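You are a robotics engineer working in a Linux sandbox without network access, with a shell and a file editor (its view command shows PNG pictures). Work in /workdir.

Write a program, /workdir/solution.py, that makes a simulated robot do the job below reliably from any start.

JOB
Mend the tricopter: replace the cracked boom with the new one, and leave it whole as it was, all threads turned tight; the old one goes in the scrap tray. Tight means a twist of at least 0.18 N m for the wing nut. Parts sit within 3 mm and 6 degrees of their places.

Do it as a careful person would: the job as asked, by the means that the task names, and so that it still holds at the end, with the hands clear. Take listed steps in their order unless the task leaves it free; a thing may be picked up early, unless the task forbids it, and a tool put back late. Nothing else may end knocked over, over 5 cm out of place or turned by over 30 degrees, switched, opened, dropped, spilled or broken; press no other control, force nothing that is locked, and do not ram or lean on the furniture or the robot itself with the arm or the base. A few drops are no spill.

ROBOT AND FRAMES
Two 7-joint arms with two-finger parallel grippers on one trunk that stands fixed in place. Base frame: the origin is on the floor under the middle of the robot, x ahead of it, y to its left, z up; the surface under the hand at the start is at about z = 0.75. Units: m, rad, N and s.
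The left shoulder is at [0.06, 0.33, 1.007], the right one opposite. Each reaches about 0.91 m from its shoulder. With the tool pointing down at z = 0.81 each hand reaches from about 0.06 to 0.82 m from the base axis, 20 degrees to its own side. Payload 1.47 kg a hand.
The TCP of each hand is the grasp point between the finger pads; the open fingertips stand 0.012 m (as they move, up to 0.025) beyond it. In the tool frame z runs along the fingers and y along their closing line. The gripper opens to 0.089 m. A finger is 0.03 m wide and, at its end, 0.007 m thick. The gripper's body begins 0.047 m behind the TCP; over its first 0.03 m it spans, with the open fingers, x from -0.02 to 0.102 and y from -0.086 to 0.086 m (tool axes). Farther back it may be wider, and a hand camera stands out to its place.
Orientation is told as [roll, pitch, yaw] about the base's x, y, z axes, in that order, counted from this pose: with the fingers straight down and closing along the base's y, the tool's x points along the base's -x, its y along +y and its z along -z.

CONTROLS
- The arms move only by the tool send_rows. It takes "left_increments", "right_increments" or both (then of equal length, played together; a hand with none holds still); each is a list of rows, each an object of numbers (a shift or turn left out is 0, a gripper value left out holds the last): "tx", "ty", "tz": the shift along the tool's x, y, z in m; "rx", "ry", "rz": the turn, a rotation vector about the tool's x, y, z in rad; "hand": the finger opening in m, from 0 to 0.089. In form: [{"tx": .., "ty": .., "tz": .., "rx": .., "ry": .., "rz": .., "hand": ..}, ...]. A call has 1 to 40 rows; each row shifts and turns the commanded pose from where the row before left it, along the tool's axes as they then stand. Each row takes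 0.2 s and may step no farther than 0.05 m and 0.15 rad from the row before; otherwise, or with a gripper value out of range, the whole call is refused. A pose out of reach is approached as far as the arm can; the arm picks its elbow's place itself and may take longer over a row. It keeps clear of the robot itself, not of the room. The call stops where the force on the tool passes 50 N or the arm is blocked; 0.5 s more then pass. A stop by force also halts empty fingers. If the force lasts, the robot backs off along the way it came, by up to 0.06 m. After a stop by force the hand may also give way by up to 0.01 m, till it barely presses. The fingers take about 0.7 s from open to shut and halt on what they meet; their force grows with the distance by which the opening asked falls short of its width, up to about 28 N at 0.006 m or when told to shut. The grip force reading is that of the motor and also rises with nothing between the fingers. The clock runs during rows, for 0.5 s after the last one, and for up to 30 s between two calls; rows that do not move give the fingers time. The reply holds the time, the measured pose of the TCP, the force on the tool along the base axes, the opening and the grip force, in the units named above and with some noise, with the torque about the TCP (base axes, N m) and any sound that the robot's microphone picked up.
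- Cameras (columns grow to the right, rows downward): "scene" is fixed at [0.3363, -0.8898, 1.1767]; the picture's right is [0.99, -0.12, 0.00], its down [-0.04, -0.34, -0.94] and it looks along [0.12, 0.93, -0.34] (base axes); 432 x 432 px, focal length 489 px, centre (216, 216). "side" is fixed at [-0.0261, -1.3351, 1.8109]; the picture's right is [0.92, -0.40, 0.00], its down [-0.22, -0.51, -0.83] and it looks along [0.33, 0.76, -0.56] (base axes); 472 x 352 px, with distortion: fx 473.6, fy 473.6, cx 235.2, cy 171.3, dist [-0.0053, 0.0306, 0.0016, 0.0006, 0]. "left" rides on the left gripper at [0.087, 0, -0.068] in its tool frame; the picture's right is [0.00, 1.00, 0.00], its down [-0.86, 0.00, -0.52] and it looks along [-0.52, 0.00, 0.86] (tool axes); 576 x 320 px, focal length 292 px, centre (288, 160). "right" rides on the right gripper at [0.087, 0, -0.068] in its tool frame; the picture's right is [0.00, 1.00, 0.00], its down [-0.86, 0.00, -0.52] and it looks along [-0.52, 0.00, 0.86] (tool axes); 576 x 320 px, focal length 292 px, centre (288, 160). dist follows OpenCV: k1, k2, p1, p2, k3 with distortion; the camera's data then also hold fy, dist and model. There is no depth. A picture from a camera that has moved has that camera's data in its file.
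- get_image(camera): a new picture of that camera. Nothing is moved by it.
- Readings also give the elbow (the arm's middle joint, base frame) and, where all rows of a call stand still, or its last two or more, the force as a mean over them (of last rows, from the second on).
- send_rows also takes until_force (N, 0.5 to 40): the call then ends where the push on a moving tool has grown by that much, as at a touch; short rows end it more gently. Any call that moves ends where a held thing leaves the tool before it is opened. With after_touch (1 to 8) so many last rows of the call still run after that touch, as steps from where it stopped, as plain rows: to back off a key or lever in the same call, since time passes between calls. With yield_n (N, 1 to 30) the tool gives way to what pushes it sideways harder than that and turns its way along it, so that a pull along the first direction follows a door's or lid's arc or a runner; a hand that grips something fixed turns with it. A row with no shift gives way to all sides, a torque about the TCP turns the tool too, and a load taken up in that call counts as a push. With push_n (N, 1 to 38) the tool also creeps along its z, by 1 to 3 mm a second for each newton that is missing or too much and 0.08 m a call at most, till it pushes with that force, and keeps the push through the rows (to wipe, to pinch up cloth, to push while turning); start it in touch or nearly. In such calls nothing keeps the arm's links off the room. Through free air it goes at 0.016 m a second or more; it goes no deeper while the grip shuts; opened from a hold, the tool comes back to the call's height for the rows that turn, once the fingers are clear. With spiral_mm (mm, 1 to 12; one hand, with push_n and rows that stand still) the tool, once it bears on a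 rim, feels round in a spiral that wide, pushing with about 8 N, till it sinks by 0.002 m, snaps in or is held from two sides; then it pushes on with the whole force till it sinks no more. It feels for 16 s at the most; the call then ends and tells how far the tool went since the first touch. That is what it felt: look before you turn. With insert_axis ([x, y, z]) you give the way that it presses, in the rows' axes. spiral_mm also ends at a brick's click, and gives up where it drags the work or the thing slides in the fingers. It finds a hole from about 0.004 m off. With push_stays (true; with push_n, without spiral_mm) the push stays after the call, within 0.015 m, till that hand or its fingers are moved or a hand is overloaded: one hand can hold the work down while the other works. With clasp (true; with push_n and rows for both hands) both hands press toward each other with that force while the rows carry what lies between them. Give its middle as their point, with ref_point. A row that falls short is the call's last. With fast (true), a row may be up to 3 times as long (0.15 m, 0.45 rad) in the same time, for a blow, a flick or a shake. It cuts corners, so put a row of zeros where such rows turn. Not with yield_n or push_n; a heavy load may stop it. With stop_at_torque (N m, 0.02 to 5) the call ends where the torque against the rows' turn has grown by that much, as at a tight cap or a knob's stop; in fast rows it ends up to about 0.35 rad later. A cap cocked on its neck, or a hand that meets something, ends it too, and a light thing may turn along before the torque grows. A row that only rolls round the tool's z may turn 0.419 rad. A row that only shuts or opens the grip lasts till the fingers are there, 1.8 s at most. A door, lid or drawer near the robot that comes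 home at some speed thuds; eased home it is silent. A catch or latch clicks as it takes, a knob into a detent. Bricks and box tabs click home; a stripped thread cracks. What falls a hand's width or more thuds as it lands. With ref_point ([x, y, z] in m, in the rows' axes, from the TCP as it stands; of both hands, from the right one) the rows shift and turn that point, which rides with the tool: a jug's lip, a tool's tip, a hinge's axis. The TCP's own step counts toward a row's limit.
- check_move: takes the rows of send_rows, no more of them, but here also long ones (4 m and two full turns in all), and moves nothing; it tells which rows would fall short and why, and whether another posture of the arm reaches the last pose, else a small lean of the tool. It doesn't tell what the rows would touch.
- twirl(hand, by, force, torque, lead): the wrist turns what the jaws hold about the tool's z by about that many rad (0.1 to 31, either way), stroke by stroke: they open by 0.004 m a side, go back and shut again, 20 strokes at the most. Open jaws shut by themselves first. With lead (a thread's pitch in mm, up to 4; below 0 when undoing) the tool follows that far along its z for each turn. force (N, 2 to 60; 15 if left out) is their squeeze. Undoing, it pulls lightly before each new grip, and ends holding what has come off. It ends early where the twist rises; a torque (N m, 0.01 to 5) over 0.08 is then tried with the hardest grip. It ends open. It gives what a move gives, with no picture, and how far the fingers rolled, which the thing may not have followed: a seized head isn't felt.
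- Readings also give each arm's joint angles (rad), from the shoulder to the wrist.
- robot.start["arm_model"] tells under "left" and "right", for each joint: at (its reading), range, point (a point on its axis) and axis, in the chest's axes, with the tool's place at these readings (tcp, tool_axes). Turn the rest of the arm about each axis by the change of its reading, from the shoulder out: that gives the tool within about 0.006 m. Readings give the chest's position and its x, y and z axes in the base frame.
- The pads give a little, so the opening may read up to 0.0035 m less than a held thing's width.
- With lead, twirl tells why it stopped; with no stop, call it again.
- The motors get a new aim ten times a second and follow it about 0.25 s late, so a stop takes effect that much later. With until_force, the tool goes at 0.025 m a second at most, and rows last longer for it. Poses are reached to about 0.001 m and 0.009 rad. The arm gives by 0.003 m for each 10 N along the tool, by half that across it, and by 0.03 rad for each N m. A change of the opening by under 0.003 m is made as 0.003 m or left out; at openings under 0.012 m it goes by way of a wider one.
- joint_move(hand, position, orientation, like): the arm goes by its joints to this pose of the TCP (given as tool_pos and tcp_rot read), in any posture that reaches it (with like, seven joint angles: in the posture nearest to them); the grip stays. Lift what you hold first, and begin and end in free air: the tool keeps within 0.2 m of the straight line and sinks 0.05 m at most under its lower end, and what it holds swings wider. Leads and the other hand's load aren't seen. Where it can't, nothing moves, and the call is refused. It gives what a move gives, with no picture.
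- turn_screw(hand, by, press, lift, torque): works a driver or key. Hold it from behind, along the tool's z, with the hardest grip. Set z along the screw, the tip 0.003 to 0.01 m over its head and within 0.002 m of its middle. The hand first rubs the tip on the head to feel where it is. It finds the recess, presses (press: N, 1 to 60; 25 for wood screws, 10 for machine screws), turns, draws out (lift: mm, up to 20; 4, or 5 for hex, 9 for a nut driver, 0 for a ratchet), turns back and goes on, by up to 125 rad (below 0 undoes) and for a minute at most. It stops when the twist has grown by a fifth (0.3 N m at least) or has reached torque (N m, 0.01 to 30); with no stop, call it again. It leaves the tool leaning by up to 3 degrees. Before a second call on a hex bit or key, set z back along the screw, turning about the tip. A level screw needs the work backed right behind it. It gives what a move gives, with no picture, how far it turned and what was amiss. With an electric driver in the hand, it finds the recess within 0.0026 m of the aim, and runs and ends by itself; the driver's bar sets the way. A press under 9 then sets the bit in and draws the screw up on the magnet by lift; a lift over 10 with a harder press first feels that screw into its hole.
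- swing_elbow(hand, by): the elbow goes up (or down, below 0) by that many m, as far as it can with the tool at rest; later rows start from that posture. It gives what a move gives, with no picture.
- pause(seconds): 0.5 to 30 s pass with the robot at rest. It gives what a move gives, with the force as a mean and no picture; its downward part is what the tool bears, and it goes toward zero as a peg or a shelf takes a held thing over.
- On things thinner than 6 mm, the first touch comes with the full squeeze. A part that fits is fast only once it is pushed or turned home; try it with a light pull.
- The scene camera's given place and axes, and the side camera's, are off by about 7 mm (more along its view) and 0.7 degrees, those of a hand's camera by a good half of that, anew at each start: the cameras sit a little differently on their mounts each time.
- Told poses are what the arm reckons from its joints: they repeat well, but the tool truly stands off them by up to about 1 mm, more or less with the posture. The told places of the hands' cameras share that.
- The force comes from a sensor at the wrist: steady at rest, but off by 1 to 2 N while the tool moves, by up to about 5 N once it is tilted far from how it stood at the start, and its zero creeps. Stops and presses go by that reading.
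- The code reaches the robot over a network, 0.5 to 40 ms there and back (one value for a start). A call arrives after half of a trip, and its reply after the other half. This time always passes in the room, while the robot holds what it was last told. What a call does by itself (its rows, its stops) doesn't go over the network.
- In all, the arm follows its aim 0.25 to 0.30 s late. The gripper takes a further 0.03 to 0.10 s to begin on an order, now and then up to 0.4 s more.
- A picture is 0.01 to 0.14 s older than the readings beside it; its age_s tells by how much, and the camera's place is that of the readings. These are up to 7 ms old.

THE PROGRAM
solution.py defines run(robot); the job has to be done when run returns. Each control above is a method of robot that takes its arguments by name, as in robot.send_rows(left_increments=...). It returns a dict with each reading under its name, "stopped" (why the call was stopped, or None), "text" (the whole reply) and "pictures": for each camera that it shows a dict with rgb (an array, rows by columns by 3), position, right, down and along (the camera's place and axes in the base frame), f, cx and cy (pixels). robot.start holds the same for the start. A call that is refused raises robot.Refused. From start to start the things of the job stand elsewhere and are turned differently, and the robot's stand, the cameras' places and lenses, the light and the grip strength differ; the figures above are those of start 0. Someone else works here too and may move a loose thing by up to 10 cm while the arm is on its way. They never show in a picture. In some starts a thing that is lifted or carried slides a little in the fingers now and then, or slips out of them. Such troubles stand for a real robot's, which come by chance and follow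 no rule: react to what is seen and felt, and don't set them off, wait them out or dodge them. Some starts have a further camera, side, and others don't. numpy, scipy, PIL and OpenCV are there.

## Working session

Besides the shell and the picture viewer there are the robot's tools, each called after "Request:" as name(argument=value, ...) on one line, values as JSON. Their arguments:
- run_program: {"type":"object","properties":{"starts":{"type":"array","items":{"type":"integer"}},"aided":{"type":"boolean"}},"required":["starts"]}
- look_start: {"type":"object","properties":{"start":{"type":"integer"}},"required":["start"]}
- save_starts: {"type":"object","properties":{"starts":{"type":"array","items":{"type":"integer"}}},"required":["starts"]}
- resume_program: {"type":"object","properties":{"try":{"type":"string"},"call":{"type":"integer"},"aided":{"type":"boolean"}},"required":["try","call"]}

Start 0 reads:
time: 0.0
left_tool_pos: [0.4638, 0.2032, 1.0109]
left_tcp_rot: [0.0, 0.0, -0.002]
left_wrist_force: [-0.1, -0.1, 0.0]
left_wrist_torque: [0.02, -0.02, 0.0]
left_finger_gap: 0.0888
left_gripper_force: 0.1
left_joint angles: [1.358, -0.326, -0.937, 2.1, -0.276, 1.25, -2.608]
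left_elbow: [0.0881, 0.4021, 1.295]
right_tool_pos: [0.4303, -0.1707, 1.0448]
right_tcp_rot: [-0.002, 0.0, 0.0]
right_wrist_force: [-0.2, -0.1, 0.0]
right_wrist_torque: [0.02, -0.03, 0.0]
right_finger_gap: 0.0888
right_gripper_force: 0.0
right_joint angles: [1.438, -0.428, -0.855, 2.072, -0.326, 1.37, -2.445]
right_elbow: [0.0871, -0.4249, 1.288]
chest position: [0.0, 0.0001, 1.0072]
chest axes: [[1.0, -0.0004, 0.0], [0.0004, 1.0, 0.0], [0.0, 0.0, 1.0]]
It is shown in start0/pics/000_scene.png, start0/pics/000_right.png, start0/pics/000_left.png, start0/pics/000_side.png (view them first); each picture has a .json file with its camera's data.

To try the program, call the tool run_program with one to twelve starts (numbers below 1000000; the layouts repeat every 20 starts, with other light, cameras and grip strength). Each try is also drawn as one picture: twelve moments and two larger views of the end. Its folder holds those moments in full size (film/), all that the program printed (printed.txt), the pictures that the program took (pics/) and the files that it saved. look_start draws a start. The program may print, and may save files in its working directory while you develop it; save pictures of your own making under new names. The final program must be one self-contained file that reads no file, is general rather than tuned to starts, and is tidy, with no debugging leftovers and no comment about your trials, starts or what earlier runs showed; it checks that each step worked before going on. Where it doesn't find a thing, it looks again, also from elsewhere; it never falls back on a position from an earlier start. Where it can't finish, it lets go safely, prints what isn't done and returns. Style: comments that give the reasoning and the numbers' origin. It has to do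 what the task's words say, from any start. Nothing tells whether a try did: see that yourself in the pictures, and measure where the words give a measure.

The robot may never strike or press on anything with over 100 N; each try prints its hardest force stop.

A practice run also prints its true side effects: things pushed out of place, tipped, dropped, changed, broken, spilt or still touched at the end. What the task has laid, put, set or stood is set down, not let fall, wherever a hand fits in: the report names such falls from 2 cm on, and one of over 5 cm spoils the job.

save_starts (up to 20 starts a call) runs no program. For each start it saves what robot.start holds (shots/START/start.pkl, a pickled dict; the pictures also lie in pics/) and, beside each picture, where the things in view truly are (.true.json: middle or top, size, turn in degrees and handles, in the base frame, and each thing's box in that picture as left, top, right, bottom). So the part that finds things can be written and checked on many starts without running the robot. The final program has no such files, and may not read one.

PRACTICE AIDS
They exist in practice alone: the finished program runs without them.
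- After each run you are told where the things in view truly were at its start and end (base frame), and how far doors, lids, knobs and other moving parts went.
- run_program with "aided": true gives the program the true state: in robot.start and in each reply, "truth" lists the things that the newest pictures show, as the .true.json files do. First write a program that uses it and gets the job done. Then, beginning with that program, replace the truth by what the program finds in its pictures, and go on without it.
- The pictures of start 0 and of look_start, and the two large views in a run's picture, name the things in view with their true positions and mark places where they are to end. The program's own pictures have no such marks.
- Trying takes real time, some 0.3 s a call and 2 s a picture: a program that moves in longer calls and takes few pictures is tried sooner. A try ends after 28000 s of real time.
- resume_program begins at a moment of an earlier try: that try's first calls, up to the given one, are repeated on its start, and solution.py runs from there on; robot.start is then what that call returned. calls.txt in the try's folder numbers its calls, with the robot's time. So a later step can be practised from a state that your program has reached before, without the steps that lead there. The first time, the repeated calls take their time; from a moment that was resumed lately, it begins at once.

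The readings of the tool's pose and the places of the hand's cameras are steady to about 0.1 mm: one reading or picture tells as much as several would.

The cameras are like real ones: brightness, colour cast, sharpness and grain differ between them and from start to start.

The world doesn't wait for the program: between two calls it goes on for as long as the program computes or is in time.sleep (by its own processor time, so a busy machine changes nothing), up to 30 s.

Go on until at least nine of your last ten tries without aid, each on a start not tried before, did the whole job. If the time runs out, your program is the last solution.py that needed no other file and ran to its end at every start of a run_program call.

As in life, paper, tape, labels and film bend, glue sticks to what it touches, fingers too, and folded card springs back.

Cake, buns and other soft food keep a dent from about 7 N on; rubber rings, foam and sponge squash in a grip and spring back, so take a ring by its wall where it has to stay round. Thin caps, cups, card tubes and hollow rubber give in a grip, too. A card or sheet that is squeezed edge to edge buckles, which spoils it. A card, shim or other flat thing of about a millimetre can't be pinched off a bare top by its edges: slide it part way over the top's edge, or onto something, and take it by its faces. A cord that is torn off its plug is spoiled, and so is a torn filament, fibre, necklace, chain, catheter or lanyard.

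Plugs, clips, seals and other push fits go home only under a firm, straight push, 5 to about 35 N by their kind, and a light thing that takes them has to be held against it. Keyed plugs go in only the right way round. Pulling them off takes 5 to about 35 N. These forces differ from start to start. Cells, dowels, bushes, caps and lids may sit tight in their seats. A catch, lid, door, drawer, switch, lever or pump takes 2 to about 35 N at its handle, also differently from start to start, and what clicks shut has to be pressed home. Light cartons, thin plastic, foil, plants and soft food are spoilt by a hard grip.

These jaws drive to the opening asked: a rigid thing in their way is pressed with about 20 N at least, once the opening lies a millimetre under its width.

```bash
cd /workdir; ls -laR . | head -50; cat start0/pics/*.json; nproc; free -g; python3 -c "import sys, cv2, scipy, numpy; print(sys.version, cv2.__version__, scipy.__version__, numpy.__version__)"
```

```text
.:
total 16
drwxr-xr-x  4 agent agent 4096 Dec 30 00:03 .
drwxr-xr-x 22 root  root  4096 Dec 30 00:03 ..
drwxr-xr-x  2 agent agent 4096 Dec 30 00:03 pics
drwxr-xr-x  3 agent agent 4096 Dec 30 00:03 start0

./pics:
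total 8
drwxr-xr-x 2 agent agent 4096 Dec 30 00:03 .
drwxr-xr-x 4 agent agent 4096 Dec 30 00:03 ..

./start0:
total 12
drwxr-xr-x 3 agent agent 4096 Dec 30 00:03 .
drwxr-xr-x 4 agent agent 4096 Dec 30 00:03 ..
drwxr-xr-x 2 agent agent 4096 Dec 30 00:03 pics

./start0/pics:
total 1008
drwxr-xr-x 2 agent agent   4096 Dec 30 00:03 .
drwxr-xr-x 3 agent agent   4096 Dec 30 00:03 ..
-rw-r--r-- 1 agent agent    194 Jan  1  1970 000_left.json
-rw-r--r-- 1 agent agent 226120 Jan  1  1970 000_left.png
-rw-r--r-- 1 agent agent    197 Jan  1  1970 000_right.json
-rw-r--r-- 1 agent agent 234491 Jan  1  1970 000_right.png
-rw-r--r-- 1 agent agent    199 Jan  1  1970 000_scene.json
-rw-r--r-- 1 agent agent 293850 Jan  1  1970 000_scene.png
-rw-r--r-- 1 agent agent    278 Jan  1  1970 000_side.json
-rw-r--r-- 1 agent agent 242680 Jan  1  1970 000_side.png
{"position": [0.3762, 0.2032, 1.0796], "right": [0.0015, 1.0, 0.001], "down": [0.8559, -0.0018, 0.5172], "along": [0.5172, 0.0001, -0.8559], "f": 291.7, "cx": 288.0, "cy": 160.0, "age_s": 0.077}{"position": [0.3438, -0.1706, 1.1127], "right": [0.0009, 1.0, 0.0001], "down": [0.8559, -0.0008, 0.5173], "along": [0.5173, -0.0004, -0.8559], "f": 291.7, "cx": 288.0, "cy": 160.0, "age_s": 0.108}{"position": [0.3363, -0.8898, 1.1767], "right": [0.9922, -0.1243, 0.0], "down": [-0.0428, -0.3416, -0.9389], "along": [0.1167, 0.9316, -0.3443], "f": 489.0, "cx": 216.0, "cy": 216.0, "age_s": 0.087}{"position": [-0.0261, -1.3351, 1.8109], "right": [0.9162, -0.4007, 0.0], "down": [-0.2238, -0.5118, -0.8294], "along": [0.3323, 0.7599, -0.5587], "f": 473.6, "cx": 235.2, "cy": 171.3, "fy": 473.6, "dist": [-0.0053, 0.0306, 0.0016, 0.0006, 0], "model": "radial", "age_s": 0.103}2
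               total        used        free      shared  buff/cache   available
Mem:               3           0           3           0           0           3
Swap:              0           0           0
3.13.15 (main, Aug  5 2026, 12:25:43) [GCC 15.3.0] 4.12.0 1.16.1 2.3.5
```

View /workdir/start0/pics/000_scene.png

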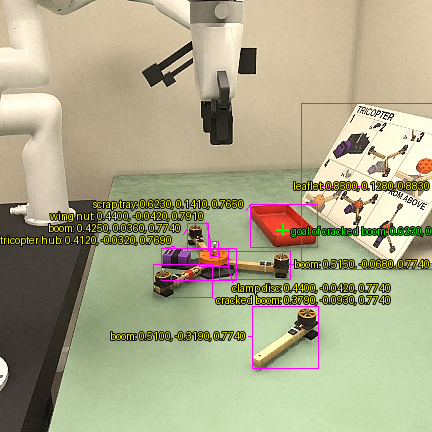

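View /workdir/start0/pics/000_right.png

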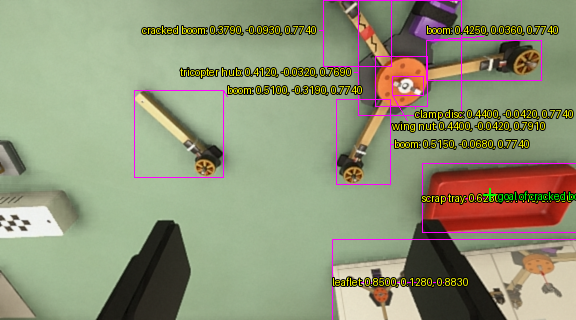

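View /workdir/start0/pics/000_left.png

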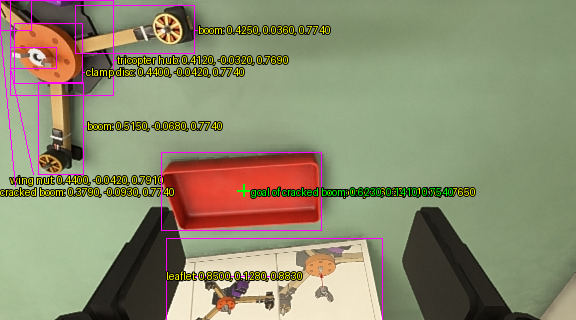

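View /workdir/start0/pics/000_side.png

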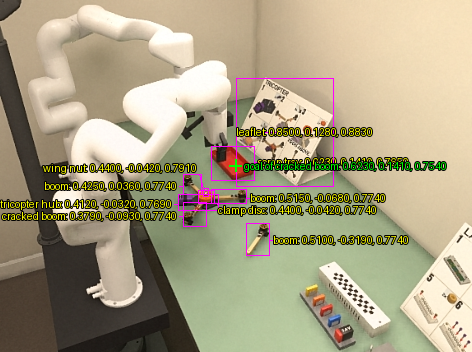

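Request:
save_starts(starts=[0,1,2,3,4,5,6,7,8,9,10,11,12,13,14,15,16,17,18,19])

```text
shots/0: start.pkl, pics/000_scene.true.json, pics/000_right.true.json, pics/000_left.true.json, pics/000_side.true.json
shots/1: start.pkl, pics/000_scene.true.json, pics/000_right.true.json, pics/000_left.true.json, pics/000_side.true.json
shots/2: start.pkl, pics/000_scene.true.json, pics/000_right.true.json, pics/000_left.true.json, pics/000_side.true.json
shots/3: start.pkl, pics/000_scene.true.json, pics/000_right.true.json, pics/000_left.true.json, pics/000_side.true.json
shots/4: start.pkl, pics/000_scene.true.json, pics/000_right.true.json, pics/000_left.true.json, pics/000_side.true.json
shots/5: start.pkl, pics/000_scene.true.json, pics/000_right.true.json, pics/000_left.true.json, pics/000_side.true.json
shots/6: start.pkl, pics/000_scene.true.json, pics/000_right.true.json, pics/000_left.true.json, pics/000_side.true.json
shots/7: start.pkl, pics/000_scene.true.json, pics/000_right.true.json, pics/000_left.true.json, pics/000_side.true.json
shots/8: start.pkl, pics/000_scene.true.json, pics/000_right.true.json, pics/000_left.true.json, pics/000_side.true.json
shots/9: start.pkl, pics/000_scene.true.json, pics/000_right.true.json, pics/000_left.true.json, pics/000_side.true.json
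shots/10: start.pkl, pics/000_scene.true.json, pics/000_right.true.json, pics/000_left.true.json, pics/000_side.true.json
shots/11: start.pkl, pics/000_scene.true.json, pics/000_right.true.json, pics/000_left.true.json, pics/000_side.true.json
shots/12: start.pkl, pics/000_scene.true.json, pics/000_right.true.json, pics/000_left.true.json, pics/000_side.true.json
shots/13: start.pkl, pics/000_scene.true.json, pics/000_right.true.json, pics/000_left.true.json, pics/000_side.true.json
shots/14: start.pkl, pics/000_scene.true.json, pics/000_right.true.json, pics/000_left.true.json, pics/000_side.true.json
shots/15: start.pkl, pics/000_scene.true.json, pics/000_right.true.json, pics/000_left.true.json, pics/000_side.true.json
shots/16: start.pkl, pics/000_scene.true.json, pics/000_right.true.json, pics/000_left.true.json, pics/000_side.true.json
shots/17: start.pkl, pics/000_scene.true.json, pics/000_right.true.json, pics/000_left.true.json, pics/000_side.true.json
shots/18: start.pkl, pics/000_scene.true.json, pics/000_right.true.json, pics/000_left.true.json, pics/000_side.true.json
shots/19: start.pkl, pics/000_scene.true.json, pics/000_right.true.json, pics/000_left.true.json, pics/000_side.true.json
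```

```bash
cd /workdir; ls shots/0 shots/0/pics; cat shots/0/pics/000_scene.true.json; echo; python3 -c "
import pickle
d=pickle.load(open('shots/0/start.pkl','rb'))
for k,v in d.items():
    if k=='pictures':
        for c,p in v.items(): print(c,{a:(b if a!='rgb' else b.shape) for a,b in p.items()})
    else: print(k, v)
"
```

```text
shots/0:
pics
start.pkl

shots/0/pics:
000_left.json
000_left.png
000_left.true.json
000_right.json
000_right.png
000_right.true.json
000_scene.json
000_scene.png
000_scene.true.json
000_side.json
000_side.png
000_side.true.json
{"time_s": 0.0, "things": [{"name": "tricopter hub", "centre": [0.412, -0.032, 0.769], "size": [0.1, 0.145, 0.038], "yaw": -110.0, "tilt": 0, "foot_top_z": [0.75, 0.788], "box": [161, 248, 236, 280]}, {"name": "boom", "centre": [0.51, -0.319, 0.774], "size": [0.135, 0.034, 0.048], "yaw": 38.0, "tilt": 0, "foot_top_z": [0.749, 0.798], "box": [252, 306, 318, 368]}, {"name": "boom", "centre": [0.515, -0.068, 0.774], "size": [0.135, 0.034, 0.048], "yaw": -20.0, "tilt": 0, "foot_top_z": [0.75, 0.798], "box": [219, 251, 290, 279]}, {"name": "boom", "centre": [0.425, 0.036, 0.774], "size": [0.135, 0.034, 0.048], "yaw": 100.0, "tilt": 0, "foot_top_z": [0.75, 0.798], "box": [187, 223, 208, 251]}, {"name": "clamp disc", "centre": [0.44, -0.042, 0.774], "size": [0.055, 0.055, 0.012], "yaw": -110.0, "tilt": 0, "foot_top_z": [0.768, 0.78], "box": [199, 249, 228, 266]}, {"name": "wing nut", "centre": [0.44, -0.042, 0.791], "size": [0.035, 0.016, 0.022], "yaw": -110.0, "tilt": 0, "foot_top_z": [0.78, 0.801], "box": [210, 241, 218, 256]}, {"name": "cracked boom", "centre": [0.379, -0.093, 0.774], "size": [0.135, 0.034, 0.048], "yaw": -140.0, "tilt": 0, "foot_top_z": [0.75, 0.798], "box": [153, 264, 212, 297]}, {"name": "tri scrap",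 "top": [0.623, 0.141, 0.754], "size": [0.194, 0.094], "yaw": 94.0}, {"name": "scrap tray", "centre": [0.623, 0.141, 0.765], "size": [0.2, 0.1, 0.03], "yaw": 94.0, "tilt": 0, "foot_top_z": [0.75, 0.78], "box": [250, 204, 317, 247]}, {"name": "leaflet", "centre": [0.85, 0.128, 0.883], "size": [0.42, 0.193, 0.265], "yaw": -81.0, "tilt": 0, "foot_top_z": [0.75, 1.015], "box": [301, 103, 432, 269]}]}
stopped None
text time: 0.0
left_tool_pos: [0.4638, 0.2032, 1.0109]
left_tcp_rot: [0.0, 0.0, -0.002]
left_wrist_force: [-0.1, -0.1, 0.0]
left_wrist_torque: [0.02, -0.02, 0.0]
left_finger_gap: 0.0888
left_gripper_force: 0.1
left_joint angles: [1.358, -0.326, -0.937, 2.1, -0.276, 1.25, -2.608]
left_elbow: [0.0881, 0.4021, 1.295]
right_tool_pos: [0.4303, -0.1707, 1.0448]
right_tcp_rot: [-0.002, 0.0, 0.0]
right_wrist_force: [-0.2, -0.1, 0.0]
right_wrist_torque: [0.02, -0.03, 0.0]
right_finger_gap: 0.0888
right_gripper_force: 0.0
right_joint angles: [1.438, -0.428, -0.855, 2.072, -0.326, 1.37, -2.445]
right_elbow: [0.0871, -0.4249, 1.288]
chest position: [0.0, 0.0001, 1.0072]
chest axes: [[1.0, -0.0004, 0.0], [0.0004, 1.0, 0.0], [0.0, 0.0, 1.0]]
time 0.0
left_tool_pos [0.4638, 0.2032, 1.0109]
left_tcp_rot [0.0, 0.0, -0.002]
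left_wrist_force [-0.1, -0.1, 0.0]
left_wrist_torque [0.02, -0.02, 0.0]
left_finger_gap 0.0888
left_gripper_force 0.1
left_joint angles [1.358, -0.326, -0.937, 2.1, -0.276, 1.25, -2.608]
left_elbow [0.0881, 0.4021, 1.295]
right_tool_pos [0.4303, -0.1707, 1.0448]
right_tcp_rot [-0.002, 0.0, 0.0]
right_wrist_force [-0.2, -0.1, 0.0]
right_wrist_torque [0.02, -0.03, 0.0]
right_finger_gap 0.0888
right_gripper_force 0.0
right_joint angles [1.438, -0.428, -0.855, 2.072, -0.326, 1.37, -2.445]
right_elbow [0.0871, -0.4249, 1.288]
chest position [0.0, 0.0001, 1.0072]
chest axes [[1.0, -0.0004, 0.0], [0.0004, 1.0, 0.0], [0.0, 0.0, 1.0]]
scene {'position': array([ 0.3363, -0.8898,  1.1767]), 'right': array([ 0.9922, -0.1243,  0.    ]), 'down': array([-0.0428, -0.3416, -0.9389]), 'along': array([ 0.1167,  0.9316, -0.3443]), 'f': 489.0, 'cx': 216.0, 'cy': 216.0, 'age_s': 0.087, 'rgb': (432, 432, 3)}
right {'position': array([ 0.3438, -0.1706,  1.1127]), 'right': array([9.e-04, 1.e+00, 1.e-04]), 'down': array([ 8.559e-01, -8.000e-04,  5.173e-01]), 'along': array([ 5.173e-01, -4.000e-04, -8.559e-01]), 'f': 291.7, 'cx': 288.0, 'cy': 160.0, 'age_s': 0.108, 'rgb': (320, 576, 3)}
left {'position': array([0.3762, 0.2032, 1.0796]), 'right': array([0.0015, 1.    , 0.001 ]), 'down': array([ 0.8559, -0.0018,  0.5172]), 'along': array([ 5.172e-01,  1.000e-04, -8.559e-01]), 'f': 291.7, 'cx': 288.0, 'cy': 160.0, 'age_s': 0.077, 'rgb': (320, 576, 3)}
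side {'position': array([-0.0261, -1.3351,  1.8109]), 'right': array([ 0.9162, -0.4007,  0.    ]), 'down': array([-0.2238, -0.5118, -0.8294]), 'along': array([ 0.3323,  0.7599, -0.5587]), 'f': 473.6, 'cx': 235.2, 'cy': 171.3, 'fy': 473.6, 'dist': array([-0.0053,  0.0306,  0.0016,  0.0006,  0.    ]), 'model': 'radial', 'age_s': 0.103, 'rgb': (352, 472, 3)}
arm_model {'left': {'at': [1.35752, -0.3255, -0.93672, 2.09981, -0.27489, 1.25035, -2.607], 'range': [[-3.05433, 3.05433], [-2.02458, 2.05949], [-3.05433, 3.05433], [-0.05236, 3.15905], [-3.05433, 3.05433], [-1.65806, 3.10669], [-3.05433, 3.05433]], 'point': [[0.06, 0.33, 0.0], [0.06, 0.33, 0.0], [0.0402, 0.4216, 0.2776], [0.0877, 0.4017, 0.2876], [0.3983, 0.2421, 0.2506], [0.3983, 0.2421, 0.2506], [0.4637, 0.2033, 0.1536]], 'axis': [[0.0, 0.0, -1.0], [0.9773, 0.2117, 0.0], [0.0677, -0.3126, -0.9475], [0.4174, 0.8714, -0.2576], [-0.8165, 0.4841, 0.3146], [0.51, 0.8602, 0.0001], [-0.0003, 0.0001, 1.0]], 'slides': [False, False, False, False, False, False, False], 'tcp': [0.4637, 0.2033, 0.0038], 'tool_axes': [[-1.0, 0.0007, -0.0003], [0.0007, 1.0, -0.0001], [0.0003, -0.0001, -1.0]]}, 'right': {'at': [1.43815, -0.42761, -0.85591, 2.0724, -0.32638, 1.37043, -2.44538], 'range': [[-3.05433, 3.05433], [-2.02458, 2.05949], [-3.05433, 3.05433], [-0.05236, 3.15905], [-3.05433, 3.05433], [-1.65806, 3.10669], [-3.05433, 3.05433]], 'point': [[0.06, -0.33, 0.0], [0.06, -0.33, 0.0], [0.0439, -0.4504, 0.2666], [0.0874, -0.4246, 0.2809], [0.372, -0.219, 0.2846], [0.372, -0.219, 0.2846], [0.4304, -0.1703, 0.1876]], 'axis': [[0.0, 0.0, 1.0], [-0.9912, 0.1323, 0.0], [-0.0548, -0.411, 0.91], [-0.5588, 0.7679, 0.3131], [0.7519, 0.6284, -0.1992], [-0.6415, 0.7672, -0.0011], [0.0005, -0.001, -1.0]], 'slides': [False, False, False, False, False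, False, False], 'tcp': [0.4304, -0.1705, 0.0378], 'tool_axes': [[-1.0, -0.0001, -0.0005], [-0.0001, 1.0, -0.001], [0.0005, -0.001, -1.0]]}}
```

```bash
cd /workdir; cat > lst.py <<'E'
import json,glob,pickle
for s in range(20):
    th={}
    for f in glob.glob(f'shots/{s}/pics/*.true.json'):
        for t in json.load(open(f))['things']:
            th[(t['name'],tuple(t.get('centre',t.get('top'))))]=t
    d=pickle.load(open(f'shots/{s}/start.pkl','rb'))
    print('==',s,d['left_tool_pos'],d['right_tool_pos'],d['chest position'],d['scene']['position'], d['left_tcp_rot'], d['right_tcp_rot'],[ (k,d[k]['rgb'].shape,d[k]['f']) for k in ('scene','left','right','side') if k in d])
    for k in sorted(th):
        t=th[k]; print('   ',k[0],k[1],t['size'],t['yaw'])
E
python3 lst.py
```

```text
Traceback (most recent call last):
  File "/workdir/lst.py", line 8, in <module>
    print('==',s,d['left_tool_pos'],d['right_tool_pos'],d['chest position'],d['scene']['position'], d['left_tcp_rot'], d['right_tcp_rot'],[ (k,d[k]['rgb'].shape,d[k]['f']) for k in ('scene','left','right','side') if k in d])
                                                                            ~^^^^^^^^^
KeyError: 'scene'
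```

```bash
cd /workdir; mkdir -p v; python3 -c "
from PIL import Image
for cam,w,h,nc in (('scene',432,432,5),):
    im=Image.new('RGB',(w*nc,h*4))
    for s in range(20):
        im.paste(Image.open(f'shots/{s}/pics/000_{cam}.png').resize((w,h)),((s%nc)*w,(s//nc)*h))
    im.save(f'v/all_{cam}.png')
im=Image.open('shots/0/pics/000_scene.png').crop((280,90,432,280)).resize((152*6,190*6),Image.LANCZOS); im.save('v/a.png')
"
```

```text
(no output)
```

View /workdir/v/all_scene.png

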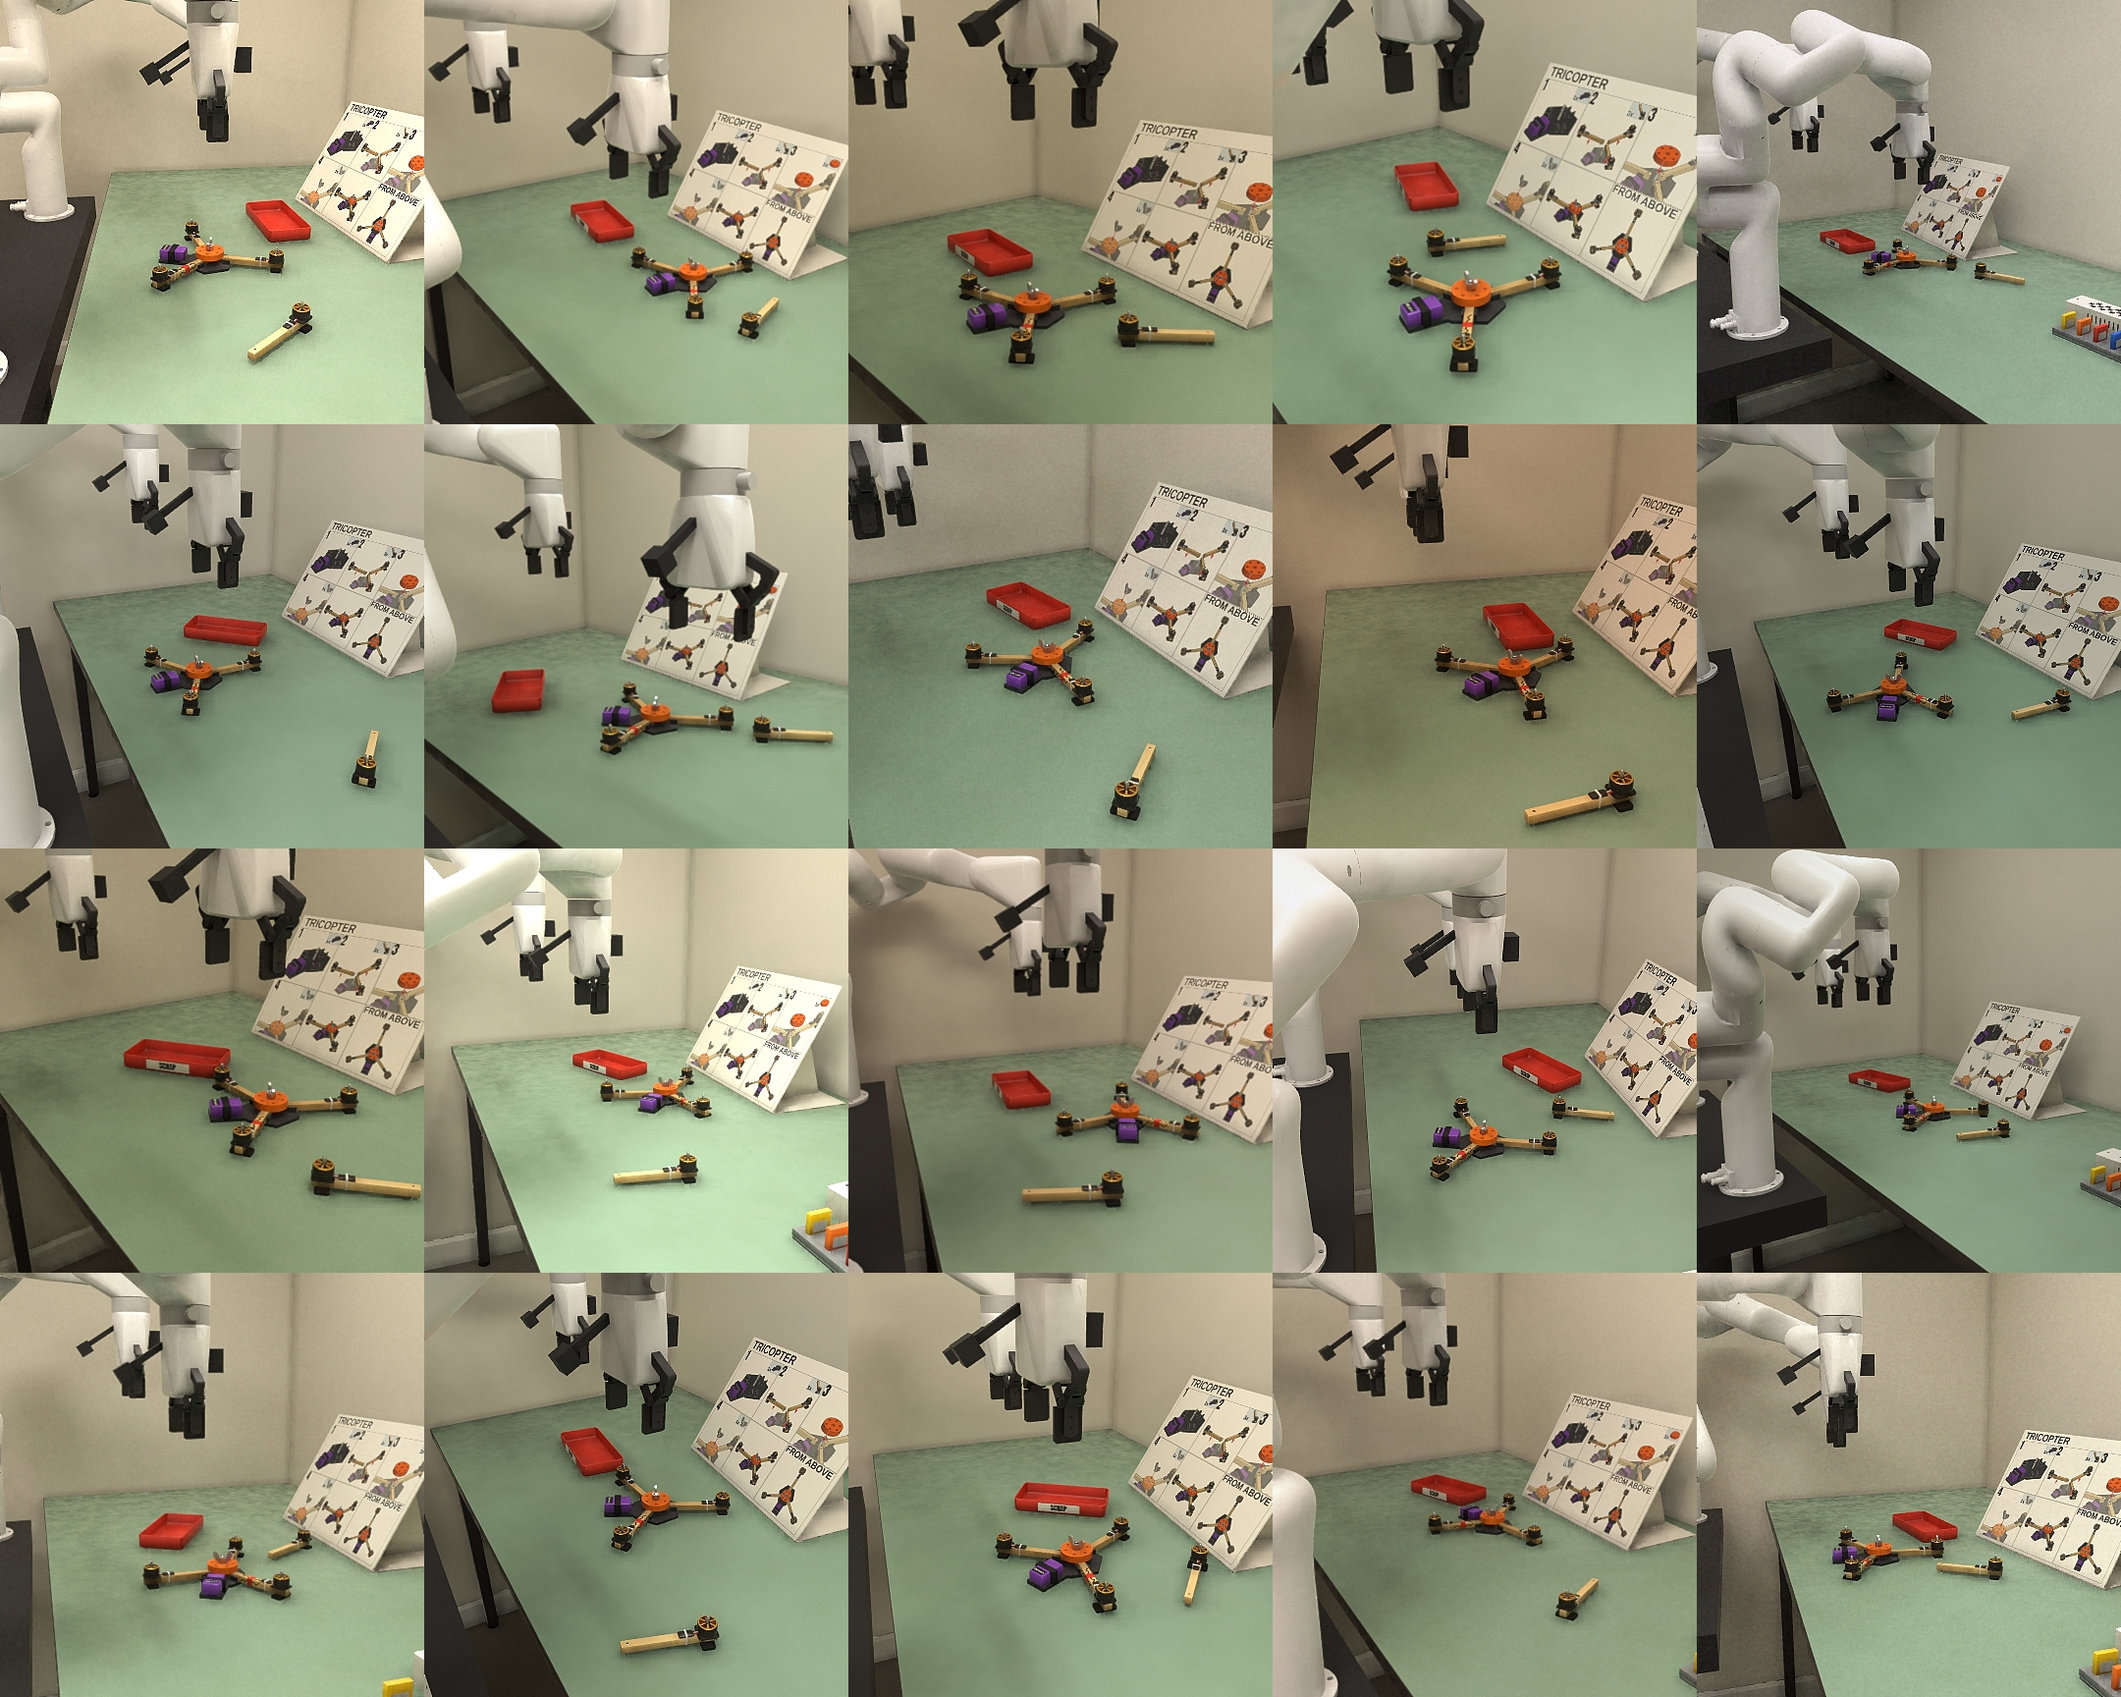

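```bash
cd /workdir; cat > lst.py <<'E'
import json,glob,pickle
for s in range(20):
    th={}
    for f in glob.glob(f'shots/{s}/pics/*.true.json'):
        for t in json.load(open(f))['things']:
            th[(t['name'],tuple(t.get('centre',t.get('top'))))]=t
    d=pickle.load(open(f'shots/{s}/start.pkl','rb'))
    P=d['pictures']
    print('==',s,d['left_tool_pos'],d['right_tool_pos'],d['chest position'],[ (k,P[k]['rgb'].shape[:2],P[k]['f']) for k in P if k!='side'], 'side' in P)
    g=lambda n:[th[k] for k in sorted(th) if k[0]==n]
    out=[]
    for n in ('clamp disc','wing nut','cracked boom','boom','scrap tray','leaflet'):
        for t in g(n): out.append(f"{n[:5]}{t['centre']}@{t['yaw']:.0f}")
    print('   ',' '.join(out).replace(', ',','))
    print('   ', g('scrap tray')[0]['size'], g('cracked boom')[0]['size'],g('wing nut')[0]['size'], set(k[0] for k in th)-{'clamp disc','wing nut','cracked boom','boom','scrap tray','leaflet','tri scrap','tricopter hub'})
E
python3 lst.py
```

```text
== 0 [0.4638, 0.2032, 1.0109] [0.4303, -0.1707, 1.0448] [0.0, 0.0001, 1.0072] [('scene', (432, 432), 489.0), ('right', (320, 576), 291.7), ('left', (320, 576), 291.7)] True
    clamp[0.44,-0.042,0.774]@-110 wing [0.44,-0.042,0.791]@-110 crack[0.379,-0.093,0.774]@-140 boom[0.425,0.036,0.774]@100 boom[0.51,-0.319,0.774]@38 boom[0.515,-0.068,0.774]@-20 scrap[0.623,0.141,0.765]@94 leafl[0.85,0.128,0.883]@-81
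    [0.2, 0.1, 0.03] [0.135, 0.034, 0.048] [0.035, 0.016, 0.022] set()
== 1 [0.3857, 0.069, 1.0874] [0.4314, -0.3484, 1.0593] [0.0001, 0.0001, 1.0071] [('scene', (432, 432), 593.5), ('right', (320, 576), 291.7), ('left', (320, 576), 291.7)] True
    clamp[0.679,-0.203,0.774]@-99 wing [0.679,-0.203,0.791]@-99 crack[0.629,-0.265,0.774]@-129 boom[0.651,-0.129,0.774]@111 boom[0.685,-0.387,0.774]@-161 boom[0.758,-0.215,0.774]@-9 scrap[0.68,0.149,0.765]@-101
    [0.2, 0.1, 0.03] [0.135, 0.034, 0.048] [0.035, 0.016, 0.022] set()
== 2 [0.3733, 0.1179, 1.0777] [0.4035, -0.2256, 1.0776] [0.0002, -0.0, 1.007] [('scene', (432, 432), 559.0), ('right', (320, 576), 291.7), ('left', (320, 576), 291.7)] True
    clamp[0.504,-0.074,0.774]@-107 wing [0.504,-0.074,0.791]@-107 crack[0.446,-0.128,0.774]@-137 boom[0.486,0.004,0.774]@103 boom[0.58,-0.097,0.774]@-17 boom[0.585,-0.264,0.774]@135 scrap[0.609,0.187,0.765]@-100
    [0.2, 0.1, 0.03] [0.135, 0.034, 0.048] [0.035, 0.016, 0.022] set()
== 3 [0.4481, 0.1149, 1.0548] [0.4302, -0.236, 1.0889] [-0.0001, 0.0001, 1.0072] [('scene', (432, 432), 593.5), ('right', (320, 576), 291.7), ('left', (320, 576), 291.7)] True
    clamp[0.539,-0.161,0.774]@-102 wing [0.539,-0.161,0.791]@-102 crack[0.486,-0.22,0.774]@-132 boom[0.514,-0.086,0.774]@108 boom[0.616,-0.177,0.774]@-12 boom[0.641,-0.018,0.774]@154 scrap[0.732,0.245,0.765]@-112
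    [0.2, 0.1, 0.03] [0.135, 0.034, 0.048] [0.035, 0.016, 0.022] set()
== 4 [0.3806, 0.0928, 1.0712] [0.4555, -0.3273, 1.0285] [0.0, -0.0, 1.0069] [('scene', (432, 432), 593.5), ('right', (320, 576), 291.7), ('left', (320, 576), 291.7)] True
    clamp[0.561,-0.156,0.774]@-144 wing [0.561,-0.156,0.791]@-144 crack[0.482,-0.164,0.774]@-174 boom[0.593,-0.083,0.774]@66 boom[0.608,-0.22,0.774]@-54 boom[0.673,-0.412,0.774]@113 scrap[0.525,0.119,0.765]@-92
    [0.2, 0.1, 0.03] [0.135, 0.034, 0.048] [0.035, 0.016, 0.022] set()
== 5 [0.4246, 0.1843, 1.0526] [0.4118, -0.2117, 1.0312] [-0.0001, -0.0, 1.0071] [('scene', (432, 432), 483.8), ('right', (320, 576), 291.7), ('left', (320, 576), 291.7)] True
    clamp[0.457,-0.039,0.774]@-90 wing [0.457,-0.039,0.791]@-90 crack[0.417,-0.108,0.774]@-120 boom[0.417,0.03,0.774]@120 boom[0.537,-0.039,0.774]@0 boom[0.591,-0.405,0.774]@-139 scrap[0.617,0.16,0.765]@137
    [0.2, 0.1, 0.03] [0.135, 0.034, 0.048] [0.035, 0.016, 0.022] set()
== 6 [0.5303, 0.0109, 1.0324] [0.4327, -0.4727, 1.0013] [-0.0002, 0.0001, 1.0069] [('scene', (432, 432), 468.1), ('right', (320, 576), 291.7), ('left', (320, 576), 291.7)] True
    clamp[0.58,-0.247,0.774]@-142 wing [0.58,-0.247,0.791]@-142 crack[0.502,-0.258,0.774]@-172 boom[0.611,-0.174,0.774]@68 boom[0.629,-0.31,0.774]@-52 boom[0.695,-0.467,0.774]@128 scrap[0.485,0.076,0.765]@-126 leafl[0.903,-0.104,0.883]@-96
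    [0.2, 0.1, 0.03] [0.135, 0.034, 0.048] [0.035, 0.016, 0.022] {'receiver card'}
== 7 [0.4887, 0.2613, 0.9981] [0.3817, -0.0895, 1.0766] [0.0, 0.0001, 1.0069] [('scene', (432, 432), 561.4), ('right', (320, 576), 291.7), ('left', (320, 576), 291.7)] True
    clamp[0.669,0.03,0.774]@-60 wing [0.669,0.03,0.791]@-60 crack[0.67,-0.049,0.774]@-90 boom[0.6,0.07,0.774]@150 boom[0.638,-0.307,0.774]@-140 boom[0.738,0.07,0.774]@30 scrap[0.738,0.281,0.765]@-80
    [0.2, 0.1, 0.03] [0.135, 0.034, 0.048] [0.035, 0.016, 0.022] set()
== 8 [0.4479, 0.1171, 0.9916] [0.4188, -0.1967, 1.0492] [-0.0001, -0.0, 1.007] [('scene', (432, 432), 557.3), ('right', (320, 576), 291.7), ('left', (320, 576), 291.7)] True
    clamp[0.579,-0.073,0.774]@-63 wing [0.579,-0.073,0.791]@-63 crack[0.576,-0.152,0.774]@-93 boom[0.512,-0.03,0.774]@147 boom[0.555,-0.423,0.774]@5 boom[0.65,-0.036,0.774]@27 scrap[0.646,0.136,0.765]@-90
    [0.2, 0.1, 0.03] [0.135, 0.034, 0.048] [0.035, 0.016, 0.022] set()
== 9 [0.4173, 0.2005, 1.0412] [0.4493, -0.1109, 1.0158] [-0.0001, -0.0, 1.0071] [('scene', (432, 432), 393.7), ('right', (320, 576), 291.7), ('left', (320, 576), 291.7)] True
    clamp[0.465,0.0,0.774]@-33 wing [0.465,0.0,0.791]@-33 crack[0.501,-0.071,0.774]@-63 boom[0.386,0.004,0.774]@177 boom[0.509,0.066,0.774]@57 boom[0.699,-0.203,0.774]@-5 scrap[0.67,0.256,0.765]@-60
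    [0.2, 0.1, 0.03] [0.135, 0.034, 0.048] [0.035, 0.016, 0.022] set()
== 10 [0.4528, 0.0937, 1.0008] [0.4749, -0.3422, 1.047] [-0.0, 0.0001, 1.0069] [('scene', (432, 432), 545.3), ('right', (320, 576), 291.7), ('left', (320, 576), 291.7)] True
    clamp[0.643,-0.208,0.774]@-119 wing [0.643,-0.208,0.791]@-119 crack[0.575,-0.249,0.774]@-149 boom[0.597,-0.444,0.774]@134 boom[0.641,-0.129,0.774]@91 boom[0.713,-0.246,0.774]@-29 scrap[0.632,0.067,0.765]@-54
    [0.2, 0.1, 0.03] [0.135, 0.034, 0.048] [0.035, 0.016, 0.022] set()
== 11 [0.4512, 0.1024, 1.0211] [0.4855, -0.2389, 1.0062] [-0.0, -0.0001, 1.007] [('scene', (432, 432), 593.5), ('right', (320, 576), 291.7), ('left', (320, 576), 291.7)] True
    clamp[0.705,-0.089,0.774]@-48 wing [0.705,-0.089,0.791]@-48 crack[0.722,-0.167,0.774]@-78 boom[0.521,-0.454,0.774]@-11 boom[0.63,-0.064,0.774]@162 boom[0.765,-0.036,0.774]@42 scrap[0.666,0.182,0.765]@-68
    [0.2, 0.1, 0.03] [0.135, 0.034, 0.048] [0.035, 0.016, 0.022] set()
== 12 [0.4892, 0.2139, 0.9932] [0.4223, -0.1894, 1.0357] [0.0001, 0.0001, 1.0069] [('scene', (432, 432), 442.7), ('right', (320, 576), 291.7), ('left', (320, 576), 291.7)] True
    clamp[0.592,-0.067,0.774]@-28 wing [0.592,-0.067,0.791]@-28 crack[0.634,-0.134,0.774]@-58 boom[0.379,-0.285,0.774]@-21 boom[0.512,-0.07,0.774]@-178 boom[0.629,0.003,0.774]@62 scrap[0.453,0.18,0.765]@-95
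    [0.2, 0.1, 0.03] [0.135, 0.034, 0.048] [0.035, 0.016, 0.022] set()
== 13 [0.4301, 0.171, 1.006] [0.3833, -0.2592, 1.098] [-0.0002, -0.0001, 1.007] [('scene', (432, 432), 593.5), ('right', (320, 576), 291.7), ('left', (320, 576), 291.7)] True
    clamp[0.427,-0.091,0.774]@-110 wing [0.427,-0.091,0.791]@-110 crack[0.366,-0.141,0.774]@-140 boom[0.413,-0.012,0.774]@100 boom[0.501,-0.118,0.774]@-20 boom[0.664,-0.027,0.774]@157 scrap[0.637,0.197,0.765]@-66
    [0.2, 0.1, 0.03] [0.135, 0.034, 0.048] [0.035, 0.016, 0.022] set()
== 14 [0.4471, 0.1207, 1.0384] [0.3822, -0.2613, 1.0883] [-0.0, -0.0001, 1.0069] [('scene', (432, 432), 593.5), ('right', (320, 576), 291.7), ('left', (320, 576), 291.7)] True
    clamp[0.601,-0.187,0.774]@-122 wing [0.601,-0.187,0.791]@-122 crack[0.531,-0.224,0.774]@-152 boom[0.601,-0.395,0.774]@-14 boom[0.604,-0.107,0.774]@88 boom[0.669,-0.229,0.774]@-32 scrap[0.638,0.18,0.765]@-77
    [0.2, 0.1, 0.03] [0.135, 0.034, 0.048] [0.035, 0.016, 0.022] set()
== 15 [0.38, 0.0958, 1.0841] [0.4089, -0.2158, 1.0401] [-0.0001, -0.0001, 1.007] [('scene', (432, 432), 593.5), ('right', (320, 576), 291.7), ('left', (320, 576), 291.7)] True
    clamp[0.502,-0.115,0.774]@-30 wing [0.502,-0.114,0.791]@-29 crack[0.542,-0.183,0.774]@-59 boom[0.422,-0.115,0.774]@-179 boom[0.541,-0.045,0.774]@61 boom[0.681,-0.014,0.774]@31 scrap[0.476,0.176,0.765]@-119
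    [0.2, 0.1, 0.03] [0.135, 0.034, 0.048] [0.035, 0.016, 0.022] set()
== 16 [0.5476, 0.3056, 0.9937] [0.4279, -0.1766, 1.0418] [0.0, -0.0001, 1.007] [('scene', (432, 432), 482.0), ('right', (320, 576), 291.7), ('left', (320, 576), 291.7)] True
    clamp[0.564,-0.024,0.774]@-120 wing [0.564,-0.024,0.791]@-120 crack[0.496,-0.064,0.774]@-150 boom[0.399,-0.321,0.774]@-20 boom[0.564,0.055,0.774]@90 boom[0.633,-0.064,0.774]@-30 scrap[0.56,0.266,0.765]@-98
    [0.2, 0.1, 0.03] [0.135, 0.034, 0.048] [0.035, 0.016, 0.022] set()
== 17 [0.4482, 0.1201, 1.0101] [0.4019, -0.2298, 1.0528] [0.0001, 0.0001, 1.007] [('scene', (432, 432), 470.1), ('right', (320, 576), 291.7), ('left', (320, 576), 291.7)] True
    clamp[0.508,-0.081,0.774]@-65 wing [0.508,-0.081,0.791]@-65 crack[0.501,-0.16,0.774]@-95 boom[0.443,-0.035,0.774]@145 boom[0.58,-0.047,0.774]@25 boom[0.662,-0.209,0.774]@45 scrap[0.581,0.153,0.765]@-33
    [0.2, 0.1, 0.03] [0.135, 0.034, 0.048] [0.035, 0.016, 0.022] set()
== 18 [0.392, 0.2463, 1.0593] [0.3825, -0.0832, 1.0846] [-0.0001, -0.0001, 1.007] [('scene', (432, 432), 593.5), ('right', (320, 576), 291.7), ('left', (320, 576), 291.7)] True
    clamp[0.593,0.049,0.774]@-168 wing [0.593,0.049,0.791]@-168 crack[0.518,0.074,0.774]@162 boom[0.541,-0.334,0.774]@-152 boom[0.61,-0.029,0.774]@-78 boom[0.653,0.102,0.774]@42 scrap[0.612,0.318,0.765]@-72
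    [0.2, 0.1, 0.03] [0.135, 0.034, 0.048] [0.035, 0.016, 0.022] set()
== 19 [0.4585, 0.0607, 0.9883] [0.3891, -0.3867, 1.0665] [0.0002, -0.0001, 1.007] [('scene', (432, 432), 559.8), ('right', (320, 576), 291.7), ('left', (320, 576), 291.7)] True
    clamp[0.5,-0.203,0.774]@-99 wing [0.5,-0.203,0.791]@-99 crack[0.45,-0.265,0.774]@-129 boom[0.471,-0.129,0.774]@111 boom[0.578,-0.215,0.774]@-9 boom[0.65,-0.357,0.774]@-35 scrap[0.669,-0.02,0.765]@97
    [0.2, 0.1, 0.03] [0.135, 0.034, 0.048] [0.035, 0.016, 0.022] set()
```

```bash
cd /workdir; python3 -c "
from PIL import Image
for cam in ('left','right'):
    w,h,nc=576,320,4
    im=Image.new('RGB',(w*nc,h*5))
    for s in range(20):
        im.paste(Image.open(f'shots/{s}/pics/000_{cam}.png').resize((w,h)),((s%nc)*w,(s//nc)*h))
    im.save(f'v/all_{cam}.png')
"
```

```text
(no output)
```

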